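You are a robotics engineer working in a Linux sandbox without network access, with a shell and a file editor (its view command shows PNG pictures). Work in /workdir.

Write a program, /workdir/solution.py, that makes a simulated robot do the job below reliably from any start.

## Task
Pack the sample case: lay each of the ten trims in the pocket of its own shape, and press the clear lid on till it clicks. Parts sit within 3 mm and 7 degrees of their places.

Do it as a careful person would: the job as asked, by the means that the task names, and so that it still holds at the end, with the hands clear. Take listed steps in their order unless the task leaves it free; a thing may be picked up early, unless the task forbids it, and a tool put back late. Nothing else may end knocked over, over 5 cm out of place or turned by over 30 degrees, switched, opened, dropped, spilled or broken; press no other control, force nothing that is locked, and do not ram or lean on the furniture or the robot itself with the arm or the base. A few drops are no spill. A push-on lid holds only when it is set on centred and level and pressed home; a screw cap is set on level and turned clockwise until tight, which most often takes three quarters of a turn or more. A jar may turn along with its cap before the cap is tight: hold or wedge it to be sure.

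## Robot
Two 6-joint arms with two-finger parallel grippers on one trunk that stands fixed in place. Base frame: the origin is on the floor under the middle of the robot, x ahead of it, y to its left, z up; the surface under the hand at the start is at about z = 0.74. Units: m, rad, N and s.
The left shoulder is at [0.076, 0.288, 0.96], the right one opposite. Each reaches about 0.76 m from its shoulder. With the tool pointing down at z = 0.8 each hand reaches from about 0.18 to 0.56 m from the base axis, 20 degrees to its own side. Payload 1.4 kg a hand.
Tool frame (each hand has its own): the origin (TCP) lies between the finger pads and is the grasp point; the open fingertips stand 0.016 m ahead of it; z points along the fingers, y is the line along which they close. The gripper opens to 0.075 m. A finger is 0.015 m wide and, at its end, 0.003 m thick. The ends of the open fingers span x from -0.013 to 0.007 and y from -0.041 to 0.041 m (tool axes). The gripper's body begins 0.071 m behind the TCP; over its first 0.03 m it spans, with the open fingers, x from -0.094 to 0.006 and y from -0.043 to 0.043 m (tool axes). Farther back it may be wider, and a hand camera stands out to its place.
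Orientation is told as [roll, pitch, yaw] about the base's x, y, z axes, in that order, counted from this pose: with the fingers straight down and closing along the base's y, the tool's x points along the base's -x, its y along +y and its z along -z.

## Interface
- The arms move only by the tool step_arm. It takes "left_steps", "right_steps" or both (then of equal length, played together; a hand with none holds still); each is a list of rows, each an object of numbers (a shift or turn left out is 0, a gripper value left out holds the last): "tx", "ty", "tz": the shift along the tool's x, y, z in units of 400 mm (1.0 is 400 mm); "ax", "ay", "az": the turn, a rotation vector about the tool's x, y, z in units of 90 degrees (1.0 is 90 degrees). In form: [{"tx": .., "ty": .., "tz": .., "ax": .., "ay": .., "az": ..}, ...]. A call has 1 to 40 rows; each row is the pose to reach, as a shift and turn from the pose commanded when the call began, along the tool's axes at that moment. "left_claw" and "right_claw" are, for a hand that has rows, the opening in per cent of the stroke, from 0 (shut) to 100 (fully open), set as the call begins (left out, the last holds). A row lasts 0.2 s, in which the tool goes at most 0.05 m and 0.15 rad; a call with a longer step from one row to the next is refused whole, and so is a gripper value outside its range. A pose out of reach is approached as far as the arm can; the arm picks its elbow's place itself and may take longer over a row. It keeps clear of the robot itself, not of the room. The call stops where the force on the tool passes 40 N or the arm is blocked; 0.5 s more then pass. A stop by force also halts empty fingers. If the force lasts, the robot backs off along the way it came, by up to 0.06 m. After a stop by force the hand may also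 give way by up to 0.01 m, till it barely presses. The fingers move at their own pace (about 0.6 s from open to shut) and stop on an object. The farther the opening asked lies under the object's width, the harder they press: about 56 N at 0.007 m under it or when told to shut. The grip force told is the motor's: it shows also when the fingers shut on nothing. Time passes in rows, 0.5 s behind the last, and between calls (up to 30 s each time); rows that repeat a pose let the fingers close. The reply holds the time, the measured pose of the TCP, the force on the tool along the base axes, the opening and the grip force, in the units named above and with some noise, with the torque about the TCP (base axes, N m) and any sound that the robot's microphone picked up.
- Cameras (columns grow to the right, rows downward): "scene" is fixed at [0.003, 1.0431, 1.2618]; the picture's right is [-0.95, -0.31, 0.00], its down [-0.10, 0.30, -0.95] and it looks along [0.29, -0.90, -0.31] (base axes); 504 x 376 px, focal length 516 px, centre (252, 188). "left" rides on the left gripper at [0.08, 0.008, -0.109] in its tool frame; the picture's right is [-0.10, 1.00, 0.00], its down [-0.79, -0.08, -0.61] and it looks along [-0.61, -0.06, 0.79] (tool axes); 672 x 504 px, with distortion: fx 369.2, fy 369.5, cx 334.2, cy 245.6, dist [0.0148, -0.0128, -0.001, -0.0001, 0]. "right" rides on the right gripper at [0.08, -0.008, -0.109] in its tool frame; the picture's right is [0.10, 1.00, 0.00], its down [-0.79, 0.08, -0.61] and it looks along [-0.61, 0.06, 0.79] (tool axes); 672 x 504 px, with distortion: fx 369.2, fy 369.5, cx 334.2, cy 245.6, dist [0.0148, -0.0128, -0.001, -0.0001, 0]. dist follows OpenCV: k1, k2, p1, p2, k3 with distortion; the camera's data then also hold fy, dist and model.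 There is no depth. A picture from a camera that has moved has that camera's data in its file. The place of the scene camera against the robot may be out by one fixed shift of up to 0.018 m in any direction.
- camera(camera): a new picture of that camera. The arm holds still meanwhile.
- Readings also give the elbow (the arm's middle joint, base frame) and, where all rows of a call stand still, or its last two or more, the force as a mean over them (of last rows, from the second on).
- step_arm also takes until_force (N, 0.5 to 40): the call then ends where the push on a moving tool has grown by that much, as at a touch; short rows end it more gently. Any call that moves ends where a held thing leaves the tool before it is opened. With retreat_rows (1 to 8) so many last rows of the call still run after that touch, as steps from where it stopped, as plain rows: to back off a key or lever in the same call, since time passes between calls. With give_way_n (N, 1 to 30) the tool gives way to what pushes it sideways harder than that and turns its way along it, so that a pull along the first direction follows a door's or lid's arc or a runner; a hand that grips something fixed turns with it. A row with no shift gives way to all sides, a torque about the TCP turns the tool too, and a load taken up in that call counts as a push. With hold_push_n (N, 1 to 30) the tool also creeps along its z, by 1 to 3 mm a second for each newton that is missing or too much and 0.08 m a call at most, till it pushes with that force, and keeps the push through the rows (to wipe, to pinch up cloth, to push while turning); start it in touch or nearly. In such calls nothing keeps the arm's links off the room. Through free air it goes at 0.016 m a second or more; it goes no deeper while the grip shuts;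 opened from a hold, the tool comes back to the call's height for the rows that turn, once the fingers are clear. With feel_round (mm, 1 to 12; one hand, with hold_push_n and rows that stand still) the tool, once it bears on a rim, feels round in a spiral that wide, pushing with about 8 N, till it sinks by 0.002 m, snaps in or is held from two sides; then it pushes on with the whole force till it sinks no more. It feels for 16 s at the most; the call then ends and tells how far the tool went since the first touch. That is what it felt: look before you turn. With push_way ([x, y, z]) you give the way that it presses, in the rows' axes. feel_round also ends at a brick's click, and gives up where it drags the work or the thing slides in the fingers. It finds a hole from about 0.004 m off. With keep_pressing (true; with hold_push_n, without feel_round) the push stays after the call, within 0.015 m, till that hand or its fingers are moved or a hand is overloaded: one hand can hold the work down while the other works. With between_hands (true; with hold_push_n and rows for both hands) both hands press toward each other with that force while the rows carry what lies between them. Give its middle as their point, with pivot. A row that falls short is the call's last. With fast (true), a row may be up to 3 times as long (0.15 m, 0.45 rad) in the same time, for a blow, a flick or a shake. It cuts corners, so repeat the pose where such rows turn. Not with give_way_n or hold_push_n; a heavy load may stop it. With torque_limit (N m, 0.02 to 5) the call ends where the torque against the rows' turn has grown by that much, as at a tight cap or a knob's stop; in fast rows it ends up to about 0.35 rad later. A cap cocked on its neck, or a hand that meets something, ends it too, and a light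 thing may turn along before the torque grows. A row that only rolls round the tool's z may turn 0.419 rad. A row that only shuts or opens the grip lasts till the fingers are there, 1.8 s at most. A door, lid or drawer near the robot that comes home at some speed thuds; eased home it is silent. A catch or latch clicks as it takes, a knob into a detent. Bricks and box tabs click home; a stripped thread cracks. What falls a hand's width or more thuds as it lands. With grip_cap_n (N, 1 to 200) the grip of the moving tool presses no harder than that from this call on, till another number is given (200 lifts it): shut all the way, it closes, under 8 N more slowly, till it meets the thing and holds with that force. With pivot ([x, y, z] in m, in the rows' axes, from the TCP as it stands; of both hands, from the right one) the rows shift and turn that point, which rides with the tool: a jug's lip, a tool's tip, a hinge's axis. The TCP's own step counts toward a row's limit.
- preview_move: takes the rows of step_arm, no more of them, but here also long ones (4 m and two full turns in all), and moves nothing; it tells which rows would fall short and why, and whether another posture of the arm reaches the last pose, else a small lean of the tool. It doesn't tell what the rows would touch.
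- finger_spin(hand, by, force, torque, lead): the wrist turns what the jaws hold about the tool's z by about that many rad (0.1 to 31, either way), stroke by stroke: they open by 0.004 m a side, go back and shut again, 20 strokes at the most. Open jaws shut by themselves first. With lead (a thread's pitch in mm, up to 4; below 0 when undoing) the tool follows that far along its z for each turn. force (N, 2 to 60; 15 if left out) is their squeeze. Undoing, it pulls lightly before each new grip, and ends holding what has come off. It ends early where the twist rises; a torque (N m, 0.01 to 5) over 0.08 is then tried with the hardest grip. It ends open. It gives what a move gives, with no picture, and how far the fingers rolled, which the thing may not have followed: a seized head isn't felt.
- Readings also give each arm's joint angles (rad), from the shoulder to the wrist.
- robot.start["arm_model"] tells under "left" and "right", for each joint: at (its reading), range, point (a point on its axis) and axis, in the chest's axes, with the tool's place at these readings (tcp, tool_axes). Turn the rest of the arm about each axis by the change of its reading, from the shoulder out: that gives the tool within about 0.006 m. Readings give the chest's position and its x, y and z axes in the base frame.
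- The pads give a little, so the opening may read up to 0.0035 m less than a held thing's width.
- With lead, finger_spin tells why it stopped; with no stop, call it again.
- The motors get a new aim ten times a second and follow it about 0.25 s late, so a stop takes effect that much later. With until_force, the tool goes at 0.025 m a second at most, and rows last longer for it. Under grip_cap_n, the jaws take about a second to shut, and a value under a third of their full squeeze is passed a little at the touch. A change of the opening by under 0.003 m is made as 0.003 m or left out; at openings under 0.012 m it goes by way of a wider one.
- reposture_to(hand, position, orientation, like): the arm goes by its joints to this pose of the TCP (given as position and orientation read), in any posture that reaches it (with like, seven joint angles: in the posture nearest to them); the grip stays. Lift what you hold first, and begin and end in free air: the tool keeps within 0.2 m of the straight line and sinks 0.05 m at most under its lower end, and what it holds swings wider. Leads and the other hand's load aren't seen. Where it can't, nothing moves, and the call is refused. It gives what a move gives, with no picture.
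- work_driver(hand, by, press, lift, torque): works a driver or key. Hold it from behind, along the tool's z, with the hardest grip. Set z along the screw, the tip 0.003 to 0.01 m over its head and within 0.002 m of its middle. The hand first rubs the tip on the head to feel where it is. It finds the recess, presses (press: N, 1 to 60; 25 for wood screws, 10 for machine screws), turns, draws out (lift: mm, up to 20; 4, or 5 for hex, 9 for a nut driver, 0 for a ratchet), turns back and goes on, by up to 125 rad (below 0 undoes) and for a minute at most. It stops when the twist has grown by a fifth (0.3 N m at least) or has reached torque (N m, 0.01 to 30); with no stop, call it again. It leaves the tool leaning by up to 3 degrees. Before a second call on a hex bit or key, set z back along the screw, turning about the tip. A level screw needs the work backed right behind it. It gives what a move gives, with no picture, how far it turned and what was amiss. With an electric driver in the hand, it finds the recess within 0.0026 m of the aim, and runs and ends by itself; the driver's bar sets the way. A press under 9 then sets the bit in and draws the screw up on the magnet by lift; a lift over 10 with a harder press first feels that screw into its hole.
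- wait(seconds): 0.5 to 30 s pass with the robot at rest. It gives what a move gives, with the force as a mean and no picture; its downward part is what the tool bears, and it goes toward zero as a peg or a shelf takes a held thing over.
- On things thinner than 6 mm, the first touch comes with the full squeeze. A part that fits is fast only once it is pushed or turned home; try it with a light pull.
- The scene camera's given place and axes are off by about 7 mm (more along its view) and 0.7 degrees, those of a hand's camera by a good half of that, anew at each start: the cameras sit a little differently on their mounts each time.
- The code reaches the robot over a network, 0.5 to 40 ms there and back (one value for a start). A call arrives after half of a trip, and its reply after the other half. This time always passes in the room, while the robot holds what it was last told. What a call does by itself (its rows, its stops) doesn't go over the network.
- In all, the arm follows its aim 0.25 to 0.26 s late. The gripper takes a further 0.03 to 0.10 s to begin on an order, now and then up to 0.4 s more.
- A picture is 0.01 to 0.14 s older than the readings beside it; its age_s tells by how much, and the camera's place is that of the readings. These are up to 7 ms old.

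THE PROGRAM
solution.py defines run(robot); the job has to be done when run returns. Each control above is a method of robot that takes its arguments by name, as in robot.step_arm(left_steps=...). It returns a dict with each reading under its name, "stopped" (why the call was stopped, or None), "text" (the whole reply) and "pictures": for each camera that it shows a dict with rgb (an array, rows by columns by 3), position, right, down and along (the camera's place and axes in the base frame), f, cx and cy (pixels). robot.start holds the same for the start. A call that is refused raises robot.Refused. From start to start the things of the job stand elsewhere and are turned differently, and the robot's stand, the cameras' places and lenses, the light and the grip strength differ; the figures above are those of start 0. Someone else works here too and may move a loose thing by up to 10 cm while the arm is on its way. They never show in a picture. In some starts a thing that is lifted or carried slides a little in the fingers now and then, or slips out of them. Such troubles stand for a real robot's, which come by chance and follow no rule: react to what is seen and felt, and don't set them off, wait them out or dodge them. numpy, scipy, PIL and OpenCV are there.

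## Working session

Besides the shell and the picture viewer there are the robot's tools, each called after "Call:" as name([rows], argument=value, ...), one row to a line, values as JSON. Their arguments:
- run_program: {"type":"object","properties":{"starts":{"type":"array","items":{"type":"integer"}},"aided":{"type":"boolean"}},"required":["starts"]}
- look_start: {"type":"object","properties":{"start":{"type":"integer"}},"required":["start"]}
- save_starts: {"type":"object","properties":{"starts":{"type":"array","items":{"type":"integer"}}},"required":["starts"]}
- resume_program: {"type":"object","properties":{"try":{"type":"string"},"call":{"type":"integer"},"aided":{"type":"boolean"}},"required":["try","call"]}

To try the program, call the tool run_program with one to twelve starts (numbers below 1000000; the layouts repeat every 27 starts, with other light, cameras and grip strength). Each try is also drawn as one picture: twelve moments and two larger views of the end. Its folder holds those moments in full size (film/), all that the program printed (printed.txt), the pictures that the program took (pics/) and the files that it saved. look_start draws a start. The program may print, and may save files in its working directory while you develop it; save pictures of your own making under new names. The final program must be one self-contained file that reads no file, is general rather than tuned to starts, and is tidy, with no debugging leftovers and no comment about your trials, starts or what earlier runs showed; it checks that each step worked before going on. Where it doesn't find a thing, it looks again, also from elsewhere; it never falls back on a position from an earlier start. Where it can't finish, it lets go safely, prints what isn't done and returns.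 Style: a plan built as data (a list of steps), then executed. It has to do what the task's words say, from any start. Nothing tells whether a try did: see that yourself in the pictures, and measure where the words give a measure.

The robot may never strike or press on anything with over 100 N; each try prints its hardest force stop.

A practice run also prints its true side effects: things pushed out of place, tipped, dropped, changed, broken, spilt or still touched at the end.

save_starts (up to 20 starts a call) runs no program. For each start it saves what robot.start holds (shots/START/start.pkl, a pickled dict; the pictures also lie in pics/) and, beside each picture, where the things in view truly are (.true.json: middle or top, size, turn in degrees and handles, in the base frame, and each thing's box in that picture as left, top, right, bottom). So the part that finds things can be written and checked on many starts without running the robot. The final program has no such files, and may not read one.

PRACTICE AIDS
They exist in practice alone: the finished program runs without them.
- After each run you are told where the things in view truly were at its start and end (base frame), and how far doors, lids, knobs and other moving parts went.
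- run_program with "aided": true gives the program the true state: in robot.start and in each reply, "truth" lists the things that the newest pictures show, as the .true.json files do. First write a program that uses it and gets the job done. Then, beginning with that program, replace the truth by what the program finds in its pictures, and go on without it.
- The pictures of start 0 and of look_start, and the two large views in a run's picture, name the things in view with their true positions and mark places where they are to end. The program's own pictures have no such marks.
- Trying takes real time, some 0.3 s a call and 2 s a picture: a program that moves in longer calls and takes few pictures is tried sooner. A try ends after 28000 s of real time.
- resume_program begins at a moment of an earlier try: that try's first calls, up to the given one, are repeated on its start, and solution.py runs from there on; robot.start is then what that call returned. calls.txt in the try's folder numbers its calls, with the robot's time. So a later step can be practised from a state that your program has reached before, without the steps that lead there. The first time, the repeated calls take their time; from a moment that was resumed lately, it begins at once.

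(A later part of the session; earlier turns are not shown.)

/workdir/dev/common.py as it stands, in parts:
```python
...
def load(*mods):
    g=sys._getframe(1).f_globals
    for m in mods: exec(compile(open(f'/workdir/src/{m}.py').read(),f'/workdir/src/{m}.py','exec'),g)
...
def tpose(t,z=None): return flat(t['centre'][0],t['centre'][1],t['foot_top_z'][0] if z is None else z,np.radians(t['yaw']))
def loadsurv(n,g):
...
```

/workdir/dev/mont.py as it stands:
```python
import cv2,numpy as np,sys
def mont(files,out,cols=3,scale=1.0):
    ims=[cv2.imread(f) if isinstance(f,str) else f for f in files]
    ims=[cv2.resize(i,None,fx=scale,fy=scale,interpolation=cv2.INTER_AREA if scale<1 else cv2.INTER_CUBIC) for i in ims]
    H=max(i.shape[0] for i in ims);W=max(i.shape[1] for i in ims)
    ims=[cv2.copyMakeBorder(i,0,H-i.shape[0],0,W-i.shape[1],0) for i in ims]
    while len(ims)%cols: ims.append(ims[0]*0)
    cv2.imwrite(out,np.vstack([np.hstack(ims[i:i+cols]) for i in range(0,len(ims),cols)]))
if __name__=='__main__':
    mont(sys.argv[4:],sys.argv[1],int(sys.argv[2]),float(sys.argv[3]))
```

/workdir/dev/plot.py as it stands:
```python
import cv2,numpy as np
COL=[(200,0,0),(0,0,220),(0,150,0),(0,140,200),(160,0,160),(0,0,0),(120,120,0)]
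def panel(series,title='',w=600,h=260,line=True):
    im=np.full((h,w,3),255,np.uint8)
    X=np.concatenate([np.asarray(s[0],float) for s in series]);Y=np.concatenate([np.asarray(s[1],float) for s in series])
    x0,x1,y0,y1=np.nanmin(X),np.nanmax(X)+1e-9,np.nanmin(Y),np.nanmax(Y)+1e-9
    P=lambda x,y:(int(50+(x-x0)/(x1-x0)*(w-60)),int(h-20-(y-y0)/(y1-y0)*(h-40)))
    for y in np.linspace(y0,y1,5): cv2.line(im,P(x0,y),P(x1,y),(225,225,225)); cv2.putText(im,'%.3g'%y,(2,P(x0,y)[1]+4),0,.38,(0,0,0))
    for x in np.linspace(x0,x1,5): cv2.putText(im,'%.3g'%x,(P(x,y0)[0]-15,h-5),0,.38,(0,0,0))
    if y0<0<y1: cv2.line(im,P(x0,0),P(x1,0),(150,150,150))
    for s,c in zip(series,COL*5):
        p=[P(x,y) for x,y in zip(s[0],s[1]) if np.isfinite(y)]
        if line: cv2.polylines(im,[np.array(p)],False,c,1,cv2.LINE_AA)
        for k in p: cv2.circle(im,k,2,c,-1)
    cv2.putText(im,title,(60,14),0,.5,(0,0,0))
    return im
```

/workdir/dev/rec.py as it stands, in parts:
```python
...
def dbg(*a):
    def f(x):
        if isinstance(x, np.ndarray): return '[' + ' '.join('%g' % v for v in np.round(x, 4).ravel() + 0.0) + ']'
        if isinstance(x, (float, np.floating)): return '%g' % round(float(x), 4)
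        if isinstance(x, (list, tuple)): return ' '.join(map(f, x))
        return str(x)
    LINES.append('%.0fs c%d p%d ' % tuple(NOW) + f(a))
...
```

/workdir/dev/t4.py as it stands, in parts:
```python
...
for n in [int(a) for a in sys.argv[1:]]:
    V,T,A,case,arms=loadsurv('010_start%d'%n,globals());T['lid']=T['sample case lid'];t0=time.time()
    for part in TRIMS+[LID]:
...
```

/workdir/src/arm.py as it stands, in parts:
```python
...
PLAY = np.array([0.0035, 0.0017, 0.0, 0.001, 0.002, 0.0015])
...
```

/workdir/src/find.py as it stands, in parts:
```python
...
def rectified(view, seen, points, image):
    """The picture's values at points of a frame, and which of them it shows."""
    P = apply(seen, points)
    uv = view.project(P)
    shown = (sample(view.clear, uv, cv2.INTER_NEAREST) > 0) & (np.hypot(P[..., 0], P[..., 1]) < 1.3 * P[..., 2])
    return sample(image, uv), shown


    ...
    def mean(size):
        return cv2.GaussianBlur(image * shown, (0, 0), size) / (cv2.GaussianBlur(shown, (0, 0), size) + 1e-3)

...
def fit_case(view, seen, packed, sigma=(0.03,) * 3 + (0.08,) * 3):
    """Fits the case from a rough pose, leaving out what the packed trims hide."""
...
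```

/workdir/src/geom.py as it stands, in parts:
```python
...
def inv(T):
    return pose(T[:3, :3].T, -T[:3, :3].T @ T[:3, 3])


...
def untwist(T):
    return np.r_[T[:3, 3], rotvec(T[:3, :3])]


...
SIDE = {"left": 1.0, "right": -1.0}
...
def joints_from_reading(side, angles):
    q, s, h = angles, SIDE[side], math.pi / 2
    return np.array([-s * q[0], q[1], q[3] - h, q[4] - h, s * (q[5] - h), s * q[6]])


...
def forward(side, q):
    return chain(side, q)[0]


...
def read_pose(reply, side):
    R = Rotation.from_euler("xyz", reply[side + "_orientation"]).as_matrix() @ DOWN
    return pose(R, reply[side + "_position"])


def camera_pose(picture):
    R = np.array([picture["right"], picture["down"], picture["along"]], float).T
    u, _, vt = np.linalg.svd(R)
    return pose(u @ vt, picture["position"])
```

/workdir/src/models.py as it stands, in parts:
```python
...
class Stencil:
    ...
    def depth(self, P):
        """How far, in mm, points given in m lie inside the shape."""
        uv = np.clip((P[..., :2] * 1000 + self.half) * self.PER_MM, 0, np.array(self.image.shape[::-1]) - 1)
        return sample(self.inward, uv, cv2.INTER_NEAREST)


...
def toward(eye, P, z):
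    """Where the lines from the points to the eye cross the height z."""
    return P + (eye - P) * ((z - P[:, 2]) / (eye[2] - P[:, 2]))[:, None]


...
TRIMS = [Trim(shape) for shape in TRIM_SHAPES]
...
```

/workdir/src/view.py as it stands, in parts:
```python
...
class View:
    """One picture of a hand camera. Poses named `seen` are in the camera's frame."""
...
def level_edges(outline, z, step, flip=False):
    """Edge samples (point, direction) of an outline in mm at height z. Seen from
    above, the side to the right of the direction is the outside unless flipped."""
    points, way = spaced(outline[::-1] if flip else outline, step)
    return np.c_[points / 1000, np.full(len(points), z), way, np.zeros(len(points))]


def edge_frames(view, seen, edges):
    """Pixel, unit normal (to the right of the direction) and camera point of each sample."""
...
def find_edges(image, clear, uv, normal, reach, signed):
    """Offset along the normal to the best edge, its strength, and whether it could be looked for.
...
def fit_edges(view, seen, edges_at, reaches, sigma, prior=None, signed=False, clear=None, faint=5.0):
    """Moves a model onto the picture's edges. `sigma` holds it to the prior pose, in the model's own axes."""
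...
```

```bash
cd /workdir
cat > dev/t7.py <<'EOF'
# reading noise: joints vs pose vs camera
from common import *
load('shapes','view','models','find','arm')
log,notes=pickle.load(open('runs/012_start0/log.pkl','rb'));st=log[0][2];D=[];last=None
for n,kw,r in log[1:]:
    if n=='camera':
        s=kw['camera'];mount=inv(read_pose(st,s))@camera_pose(st['pictures'][s]);C=camera_pose(r['pictures'][s])@inv(mount)
        if s=='right':
            R=read_pose(last,s);F=forward(s,joints_from_reading(s,last[s+'_joint angles']))
            D.append(np.r_[untwist(inv(C)@R),untwist(inv(C)@F)])
    else: last=r
D=np.array(D)*1e3;print(D.mean(0).round(1));print(D.std(0).round(2))
for s in SIDE: print(np.round(inv(read_pose(st,s))@camera_pose(st['pictures'][s]),4))
EOF
python dev/t7.py
cat > dev/bev.py <<'EOF'
from common import *
load('shapes','view','models','find','arm','calib')
import collections
def rounded_edges(part,seen,rho):
    eye=inv(seen)[:3,3];E=part.top;n=np.c_[E[:,4],-E[:,3],0*E[:,0]];p=E[:,:3]*(1,1,0)
    nout=len(level_edges(part.shape.outline,0,1.0));hole=np.arange(len(E))>=nout;n[hole]*=-1
    e=eye-p-(0,0,part.height/2);en=(e*n).sum(1);ez=e[:,2];L=np.hypot(en,ez);en,ez=en/L,ez/L
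    facing=en>0
    sil=p-rho*n+np.outer(np.where(facing,rho,part.height-rho),(0,0,1))+rho*(n*ez[:,None]-np.outer(en,(0,0,1)))
    inner=p-.293*rho*n+(0,0,part.height-.293*rho)
    ins=np.max([part.stencil.depth(toward(eye,p,part.height*k))+1.5*k for k in (.25,.5,.75,1)],0)<0
    d=np.c_[-n[:,1],n[:,0],0*en]
    a=np.c_[sil,d,hole*2+facing][~facing|ins];b=np.c_[inner,d,4+hole][en>.2]
    return np.r_[a,b]
names=['outer top','outer foot','hole top','hole foot','outer inner','hole inner']
DATA=[]
for n in (0,6,4,22,16,11,7,24):
    V,T,A,case,arms=loadsurv('010_start%d'%n,globals())
    for v in V:
        f=fit_case(v,inv(v.camera)@case,{})
        if f.share>.8 and f.count>700:
            cam=case@inv(f.seen)
            for part in TRIMS:
                P=A@tpose(T[part.name]);s=inv(cam)@P
                if np.linalg.norm(s[:3,3])<.34 and rectified(v,s,part.face,v.clear)[1].all():
                    w=copy.copy(v);w.tint=None;w.grey=None;w.rgb=v.rgb.astype(np.uint8);DATA.append((w.__dict__,TRIMS.index(part),s,n))
print(len(DATA))
pickle.dump(DATA,open('out/bev.pkl','wb'))
EOF
python dev/bev.py && cat > dev/bev2.py <<'EOF'
exec(open('dev/bev.py').read().split("DATA=[]")[0])
DATA=pickle.load(open('out/bev.pkl','rb'))
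for gamma,rho in ((1,0.0001),(1,.001),(1,.0015),(2.2,.001),(2.2,.0015)):
    R=collections.defaultdict(list);Z=collections.defaultdict(list);S=[]
    for d,i,s,n in DATA:
        v=View.__new__(View);v.__dict__.update(d);v.rgb=(128*(v.rgb.astype(np.float32)/128)**gamma/gamma).astype(np.float32);part=TRIMS[i]
        f=fit_edges(v,s,lambda s:rounded_edges(part,s,rho)[:,:6],(4,3,2,1.5,1.5),(.004,.004,1e-5,1e-4,1e-4,.1),faint=2)
        E=rounded_edges(part,f.seen,rho);uv,nn,P=edge_frames(v,f.seen,E);off,st,vis=find_edges(v.rgb,v.clear,uv,nn,1.5,False)
        ok=vis&(st>4)
        for k in range(6):
            m=ok&(E[:,6]==k)
            if m.sum()>5:R[i,k].append(np.median(off[m]*P[m,2]/v.focal[0]*1e3))
        g=fit_edges(v,f.seen,lambda s:rounded_edges(part,s,rho)[:,:6],(2,1.5,1.5),(.01,.01,.01,1e-4,1e-4,.1),faint=2)
        Z[i].append((inv(f.seen)@g.seen)[2,3]*1e3);S.append(f.share)
    print('gamma',gamma,'rho',rho,'share',np.mean(S).round(3),names)
    for i,p in enumerate(TRIMS): print('  ',p.name[:10].ljust(10),len(Z[i]),np.array([np.median(R[i,k]) if R[i,k] else np.nan for k in range(6)]).round(2),'dz %.1f sd %.1f'%(np.median(Z[i]),np.std(Z[i])))
EOF
python dev/bev2.py
```

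```text
[-0.2 -0.3 -0.2 -0.5  0.3  0.4 -0.2 -0.3 -0.2 -0.6  0.2  0.4]
[0.24 0.26 0.17 0.7  0.76 0.63 0.38 0.3  0.3  0.8  1.06 0.97]
[[-0.097 -0.787 -0.61   0.08 ]
 [ 0.995 -0.077 -0.059  0.007]
 [-0.001 -0.613  0.79  -0.109]
 [ 0.     0.     0.     1.   ]]
[[ 0.098 -0.787 -0.609  0.08 ]
 [ 0.995  0.077  0.06  -0.008]
 [-0.    -0.612  0.791 -0.11 ]
 [ 0.     0.     0.     1.   ]]
40
gamma 1 rho 0.0001 share 0.79 ['outer top', 'outer foot', 'hole top', 'hole foot', 'outer inner', 'hole inner']
   strap buck 0 [nan nan nan nan nan nan] dz nan sd nan
   round ring 8 [-0.37 -0.53 -0.23 -0.45 -0.09  0.  ] dz -4.4 sd 1.1
   wedge cord 3 [-0.1  -0.62  0.08   nan  0.    0.02] dz -5.2 sd 0.5
   strap slid 1 [-0.18 -0.23 -0.18 -0.25  0.   -0.14] dz -1.5 sd 0.0
   triangle r 11 [-0.09 -0.51 -0.05 -0.63 -0.02 -0.04] dz -2.6 sd 1.0
   oval cord  2 [-0.13 -0.3  -0.15   nan -0.04 -0.04] dz -4.5 sd 0.7
   strap hook 2 [-0.02 -0.1   0.15 -0.03  0.1   0.2 ] dz -0.8 sd 0.4
   half-round 4 [-0.15 -0.38 -0.07 -0.49  0.    0.03] dz -2.1 sd 0.9
   ladder loc 0 [nan nan nan nan nan nan] dz nan sd nan
   bell cord  9 [-0.25 -0.44  0.04   nan -0.02  0.04] dz -6.1 sd 1.5
gamma 1 rho 0.001 share 0.915 ['outer top', 'outer foot', 'hole top', 'hole foot', 'outer inner', 'hole inner']
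   strap buck 0 [nan nan nan nan nan nan] dz nan sd nan
   round ring 8 [-0.11 -0.2   0.02 -0.06  0.03  0.1 ] dz -1.9 sd 0.9
   wedge cord 3 [-0.01 -0.06  0.21   nan  0.33  0.37] dz -0.5 sd 0.5
   strap slid 1 [ 0.07  0.06  0.03 -0.04  0.19  0.03] dz 1.6 sd 0.0
   triangle r 11 [ 0.01 -0.07  0.05 -0.11  0.16  0.17] dz -0.2 sd 1.6
   oval cord  2 [ 0.02 -0.05  0.11   nan  0.1   0.17] dz -0.2 sd 0.5
   strap hook 2 [0.27 0.04 0.54 0.14 0.08 0.17] dz 0.5 sd 1.0
   half-round 4 [ 0.06  0.01  0.16 -0.13  0.17  0.14] dz 0.4 sd 0.8
   ladder loc 0 [nan nan nan nan nan nan] dz nan sd nan
   bell cord  9 [ 0.02 -0.13  0.22   nan  0.08  0.22] dz -0.8 sd 2.2
gamma 1 rho 0.0015 share 0.852 ['outer top', 'outer foot', 'hole top', 'hole foot', 'outer inner', 'hole inner']
   strap buck 0 [nan nan nan nan nan nan] dz nan sd nan
   round ring 8 [ 0.07 -0.08  0.23  0.06  0.08  0.15] dz -0.6 sd 0.9
   wedge cord 3 [0.23 0.01 0.48  nan 0.22 0.33] dz 2.3 sd 1.8
   strap slid 1 [0.24 0.16 0.15 0.05 0.11 0.08] dz 3.1 sd 0.0
   triangle r 11 [ 0.1  -0.01  0.17  0.1   0.27  0.21] dz 1.3 sd 1.8
   oval cord  2 [0.15 0.06 0.24  nan 0.14 0.22] dz 2.1 sd 0.2
   strap hook 2 [0.47 0.06 0.7  0.25 0.01 0.11] dz -0.4 sd 1.2
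   half-round 4 [ 0.42  0.01  0.51 -0.05  0.11  0.12] dz 1.4 sd 1.5
   ladder loc 0 [nan nan nan nan nan nan] dz nan sd nan
   bell cord  9 [ 0.13 -0.03  0.43   nan  0.09  0.23] dz 2.5 sd 2.8
gamma 2.2 rho 0.001 share 0.882 ['outer top', 'outer foot', 'hole top', 'hole foot', 'outer inner', 'hole inner']
   strap buck 0 [nan nan nan nan nan nan] dz nan sd nan
   round ring 8 [-0.18  0.04 -0.09  0.13 -0.13 -0.12] dz -1.0 sd 1.6
   wedge cord 3 [-0.09  0.07 -0.06   nan -0.09 -0.02] dz -1.1 sd 1.5
   strap slid 1 [-0.    0.03 -0.12 -0.13  0.06 -0.12] dz 1.1 sd 0.0
   triangle r 11 [-0.01  0.04 -0.1  -0.04  0.01 -0.08] dz 0.3 sd 1.3
   oval cord  2 [-0.33  0.12 -0.07   nan -0.04 -0.16] dz -1.7 sd 0.1
   strap hook 2 [0.04 0.24 0.25  nan 0.07 0.07] dz 1.0 sd 0.9
   half-round 4 [ 0.    0.19  0.02  0.04  0.03 -0.04] dz 0.5 sd 0.7
   ladder loc 0 [nan nan nan nan nan nan] dz nan sd nan
   bell cord  9 [-0.04  0.05  0.03   nan -0.   -0.08] dz -1.5 sd 2.6
gamma 2.2 rho 0.0015 share 0.857 ['outer top', 'outer foot', 'hole top', 'hole foot', 'outer inner', 'hole inner']
   strap buck 0 [nan nan nan nan nan nan] dz nan sd nan
   round ring 8 [-0.04  0.23  0.03  0.34 -0.05 -0.05] dz 0.2 sd 1.3
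   wedge cord 3 [0.07 0.24 0.1   nan 0.02 0.04] dz 1.2 sd 0.9
   strap slid 1 [ 0.12  0.15 -0.01 -0.02  0.18 -0.02] dz 2.2 sd 0.0
   triangle r 11 [ 0.09  0.23 -0.01  0.07  0.12  0.01] dz 1.6 sd 1.2
   oval cord  2 [-0.15  0.21  0.09   nan  0.01 -0.06] dz 0.8 sd 0.2
   strap hook 2 [0.19 0.32 0.4   nan 0.08 0.1 ] dz 1.7 sd 1.2
   half-round 4 [0.17 0.35 0.2  0.26 0.1  0.02] dz 1.8 sd 0.6
   ladder loc 0 [nan nan nan nan nan nan] dz nan sd nan
   bell cord  9 [0.04 0.17 0.14  nan 0.01 0.01] dz 1.7 sd 3.1
numpy/_core/fromnumeric.py:3860: RuntimeWarning: Mean of empty slice.
  return _methods._mean(a, axis=axis, dtype=dtype,
numpy/_core/_methods.py:144: RuntimeWarning: invalid value encountered in scalar divide
  ret = ret.dtype.type(ret / rcount)
numpy/_core/_methods.py:222: RuntimeWarning: Degrees of freedom <= 0 for slice
  ret = _var(a, axis=axis, dtype=dtype, out=out, ddof=ddof,
numpy/_core/_methods.py:180: RuntimeWarning: invalid value encountered in divide
  arrmean = um.true_divide(arrmean, div, out=arrmean,
numpy/_core/_methods.py:214: RuntimeWarning: invalid value encountered in scalar divide
  ret = ret.dtype.type(ret / rcount)
```

```bash
cd /workdir; wc -l src/*.py dev/*.py; cat dev/build.sh; cat src/geom.py src/shapes.py
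```

```text
   160 src/arm.py
    83 src/bench.py
    69 src/calib.py
    49 src/exp_base.py
   144 src/find.py
   161 src/geom.py
   275 src/job.py
   211 src/models.py
    60 src/motion.py
   143 src/plan.py
    83 src/shapes.py
   154 src/view.py
    72 dev/ba.py
    28 dev/bev.py
    16 dev/bev2.py
    44 dev/boot.py
    59 dev/common.py
    24 dev/dims.py
    48 dev/dims2.py
    39 dev/far.py
    29 dev/far2.py
    20 dev/far3.py
    43 dev/fing.py
    31 dev/fitsh.py
    36 dev/kincal.py
    34 dev/lay.py
    23 dev/layouts.py
    10 dev/mont.py
    10 dev/pics.py
    16 dev/plot.py
    36 dev/rec.py
    20 dev/surv.py
    22 dev/t.py
    40 dev/t2.py
    28 dev/t3.py
    17 dev/t4.py
    10 dev/t5.py
     9 dev/t6.py
    13 dev/t7.py
  2369 total
#!/bin/sh
cd /workdir/src
cat geom.py shapes.py view.py models.py find.py arm.py calib.py bench.py plan.py motion.py job.py "$@" ../dev/rec.py > ../solution.py
python -m py_compile ../solution.py && echo built
import copy
import itertools
import math
import time
from dataclasses import dataclass

import cv2
import numpy as np
from scipy.spatial.transform import Rotation

# ---------------------------------------------------------------- geometry

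DOWN = np.diag([-1.0, 1.0, -1.0])


def rot(v):
    return cv2.Rodrigues(np.asarray(v, float).reshape(3, 1))[0]


def rotvec(R):
    return Rotation.from_matrix(R).as_rotvec()


def rx(a):
    c, s = math.cos(a), math.sin(a)
    return np.array([[1, 0, 0], [0, c, -s], [0, s, c]])


def ry(a):
    c, s = math.cos(a), math.sin(a)
    return np.array([[c, 0, s], [0, 1, 0], [-s, 0, c]])


def rz(a):
    c, s = math.cos(a), math.sin(a)
    return np.array([[c, -s, 0], [s, c, 0], [0, 0, 1]])


def pose(R=None, p=(0, 0, 0)):
    T = np.eye(4)
    if R is not None:
        T[:3, :3] = R
    T[:3, 3] = p
    return T


def shift(x=0.0, y=0.0, z=0.0):
    return pose(None, (x, y, z))


def inv(T):
    return pose(T[:3, :3].T, -T[:3, :3].T @ T[:3, 3])


def apply(T, P):
    return np.asarray(P) @ T[:3, :3].T + T[:3, 3]


def twist(v):
    """Pose from a shift and a rotation vector."""
    return pose(rot(v[3:6]), v[:3])


def untwist(T):
    return np.r_[T[:3, 3], rotvec(T[:3, :3])]


def wrap(a):
    return (a + math.pi) % (2 * math.pi) - math.pi


def yaw_of(T):
    return math.atan2(T[1, 0], T[0, 0])


def tilt_of(T):
    return math.acos(min(1.0, abs(T[2, 2])))


def flat(x, y, z, yaw):
    return pose(rz(yaw), (x, y, z))


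def blend(A, B, s):
    turn = rotvec(A[:3, :3].T @ B[:3, :3])
    return pose(A[:3, :3] @ rot(turn * s), A[:3, 3] + s * (B[:3, 3] - A[:3, 3]))


# -------------------------------------------------------------- kinematics
# Joint vector: base turn, shoulder, elbow, wrist pitch, wrist swing, roll;
# all zero with the upper arm upright, the forearm level and the tool down.

SIDE = {"left": 1.0, "right": -1.0}
BASE_X, BASE_Y, SHOULDER_R, SHOULDER_Z = 0.06, 0.3, 0.02, 0.96
UPPER, FORE_X, FORE_Z, WRIST, HAND_X, HAND_Z = 0.264, 0.245, 0.06, 0.074, 0.044, 0.1663
FORE, FORE_ANGLE = math.hypot(FORE_X, FORE_Z), math.atan2(FORE_X, FORE_Z)
LEAST_BEND = 0.22
JOINT_LOW = np.array([-2.5, -1.536, -1.536, -3.107, -1.536, -2.059])
JOINT_HIGH = np.array([2.5, 2.059, 1.483, -0.035, 1.536, 2.059])


def joints_from_reading(side, angles):
    q, s, h = angles, SIDE[side], math.pi / 2
    return np.array([-s * q[0], q[1], q[3] - h, q[4] - h, s * (q[5] - h), s * q[6]])


def chain(side, q):
    """Tool pose, and a point on each joint's axis with that axis."""
    R1 = rz(q[0])
    p1 = np.array([BASE_X, BASE_Y * SIDE[side], SHOULDER_Z])
    p2 = p1 + R1[:, 0] * SHOULDER_R
    p3 = p2 + (R1 @ ry(q[1]))[:, 2] * UPPER
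    p4 = p3 + R1 @ ry(q[1] + q[2]) @ (FORE_X, 0, FORE_Z)
    R4 = R1 @ ry(q[1] + q[2] + q[3])
    p5 = p4 - R4[:, 2] * WRIST
    R5 = R4 @ rx(q[4])
    R = R5 @ rz(q[5]) @ DOWN
    axes = np.array([R1[:, 2], R1[:, 1], R1[:, 1], R1[:, 1], R4[:, 0], R5[:, 2]])
    return pose(R, p5 + R @ (HAND_X, 0, HAND_Z)), np.array([p1, p2, p3, p4, p5, p5]), axes


def forward(side, q):
    return chain(side, q)[0]


def inverse(side, T, margin=0.0):
    """Joints for a tool pose, or None where it is out of reach."""
    w = T[:3, 3] - T[:3, :3] @ (HAND_X, 0, HAND_Z) - (BASE_X, BASE_Y * SIDE[side], SHOULDER_Z)
    turn = math.atan2(w[1], w[0])
    M = rz(-turn) @ T[:3, :3] @ DOWN
    pitch = math.atan2(M[0, 2], M[2, 2])
    swing = -math.asin(max(-1.0, min(1.0, M[1, 2])))
    roll = math.atan2(M[1, 0], M[1, 1])
    r = math.hypot(w[0], w[1]) - SHOULDER_R + WRIST * math.sin(pitch)
    z = w[2] + WRIST * math.cos(pitch)
    c = (r * r + z * z - UPPER ** 2 - FORE ** 2) / (2 * UPPER * FORE)
    if abs(c) > 1:
        return None
    bend = math.acos(c)
    shoulder = math.atan2(r, z) - math.atan2(FORE * math.sin(bend), UPPER + FORE * math.cos(bend))
    elbow = bend - FORE_ANGLE
    q = np.array([turn, shoulder, elbow, pitch - shoulder - elbow, swing, roll])
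    if np.any(q < JOINT_LOW + margin) or np.any(q > JOINT_HIGH - margin):
        return None
    return q


def tool_pose(x, y, z, yaw=0.0, lean=0.0):
    """Fingers down, turned by yaw, and leaning forward about their closing line."""
    return pose(rz(yaw) @ ry(-lean) @ DOWN, (x, y, z))


def read_pose(reply, side):
    R = Rotation.from_euler("xyz", reply[side + "_orientation"]).as_matrix() @ DOWN
    return pose(R, reply[side + "_position"])


def camera_pose(picture):
    R = np.array([picture["right"], picture["down"], picture["along"]], float).T
    u, _, vt = np.linalg.svd(R)
    return pose(u @ vt, picture["position"])

# ------------------------------------------------------- the things' shapes
# Outlines are in millimetres and run anticlockwise.


def rounded(corners, radius):
    corners = np.array(corners, float)
    points = []
    for i, (b, r) in enumerate(zip(corners, np.broadcast_to(radius, len(corners)))):
        u, v = corners[i - 1] - b, corners[(i + 1) % len(corners)] - b
        u, v = u / np.linalg.norm(u), v / np.linalg.norm(v)
        half = math.acos(u @ v) / 2
        centre = b + (u + v) / np.linalg.norm(u + v) * r / math.sin(half)
        spoke = b + u * r / math.tan(half) - centre
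        sweep = math.pi - 2 * half
        points += [centre + rz(a)[:2, :2] @ spoke for a in np.linspace(0, sweep, 2 + int(sweep / 0.45))]
    return np.array(points)


def mirrored(right_half, radius):
    return rounded(list(right_half) + [(-x, y) for x, y in right_half[::-1] if x], radius)


def slot(x, y, w, h, radius=0.8):
    return mirrored([(w / 2, -h / 2), (w / 2, h / 2)], radius) + (x, y)


def arc(x, y, r, start, end, n):
    a = np.radians(np.linspace(start, end, n))
    return np.c_[x + r * np.cos(a), y + r * np.sin(a)]


def ellipse(x, y, w, h):
    return arc(0, 0, 0.5, 0, 350, 36) * (w, h) + (x, y)


def arch(r, foot, corner):
    return np.r_[arc(0, -3, r, 0, 180, 19), arc(corner - r, foot + corner, corner, 180, 270, 5),
                 arc(r - corner, foot + corner, corner, 270, 360, 5)]


def hook_outline():
    return np.r_[arc(0, 13, 10, -66.4, 246.4, 31), [(-4, -12)], arc(-14, -14, 2, 90, 180, 5),
                 arc(-14, -22, 2, 180, 270, 5), arc(14, -22, 2, 270, 360, 5), arc(14, -14, 2, 0, 90, 5), [(4, -12)]]


@dataclass
class Shape:
    name: str
    pocket: tuple       # its place on the insert
    height: float
    tint: tuple         # against the insert's: log brightness, red over green, blue over green
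    outline: np.ndarray
    holes: list
    grips: tuple        # direction of the closing line in degrees, and a point on it
    turns: tuple = (0,)     # the turns in degrees that leave it the same


TRIM_SHAPES = [
    Shape("strap buckle", (-100, 31), 12, (-1.1, 0.0, 0.07), mirrored([(15, -24), (17, -8), (17, 6), (12, 24)], 2),
          [slot(0, -18.5, 23, 4), slot(0, 18.5, 18, 4), slot(11.25, -0.5, 4.5, 13, 1.5), slot(-11.25, -0.5, 4.5, 13, 1.5)],
          ((0, (0, -1)), (90, (0, 0)))),
    Shape("round ring", (-50, 31), 10, (-0.47, -0.86, 0.04), ellipse(0, 0, 34, 34), [ellipse(0, 0, 22, 22)],
          tuple((turn, (0, 0)) for turn in range(0, 180, 15)), tuple(range(0, 360, 15))),
    Shape("wedge cord lock", (0, 31), 13, (-0.52, -0.43, 0.67), mirrored([(13.5, -18), (7, 18)], 3),
          [ellipse(0, -6, 10, 10), slot(0, 9, 5, 8)], ((90, (0, 0)), (0, (0, -3)))),
    Shape("strap slider", (50, 31), 10, (0.19, -0.04, 0.06), slot(0, 0, 33, 24, 3),
          [slot(0, 5, 25, 6), slot(0, -5, 25, 6)], ((90, (0, 0)), (0, (0, 0))), (0, 180)),
    Shape("triangle ring", (100, 31), 10, (-0.26, 0.14, -0.98), mirrored([(20, -14), (0, 22)], 4.5),
          [mirrored([(11.55, -9), (0, 11.8)], 1.5)], ((90, (0, 1.6)), (29, (-3.1, -3.6)), (151, (3.1, -3.6)))),
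    Shape("oval cord lock", (-100, -31), 13, (-0.67, 1.06, -0.03), ellipse(0, 0, 32, 19),
          [ellipse(6.5, 0, 6.5, 6.5), ellipse(-6.5, 0, 6.5, 6.5)], ((90, (0, 0)), (0, (0, 0))), (0, 180)),
    Shape("strap hook", (-50, -31), 10, (-0.36, 0.39, 0.73), hook_outline(), [slot(0, -18, 25, 5), ellipse(0, 13, 11, 11)],
          ((90, (0, -0.5)), (0, (0, -1)))),
    Shape("half-round ring", (0, -31), 10, (-0.47, 0.56, -0.76), arch(17, -14, 2), [arch(12, -9, 1.5)],
          ((90, (0, 0)), (0, (0, -6)))),
    Shape("ladder lock", (50, -31), 10, (-0.15, -0.04, 0.12), mirrored([(16.5, -19), (16.5, 12), (8, 21)], 2),
          [slot(0, y, 25, 5) for y in (-12.5, -3.5, 5.5)], ((0, (0, 0)), (90, (0, 1)))),
    Shape("bell cord end", (100, -31), 14, (-0.61, -0.84, -0.46), mirrored([(10, -12), (9, 2), (4.5, 12)], 2),
          [ellipse(0, 5, 5, 5)], ((0, (0, -4)), (90, (0, 0)))),
]
HANDLE_SHAPE = Shape("lid", (0, 0), 48, (-0.97, -0.05, 0.17), slot(0, 0, 70, 16, 3), [],
                     ((90, (0, 0)), (0, (0, 0))), (0, 180))
```

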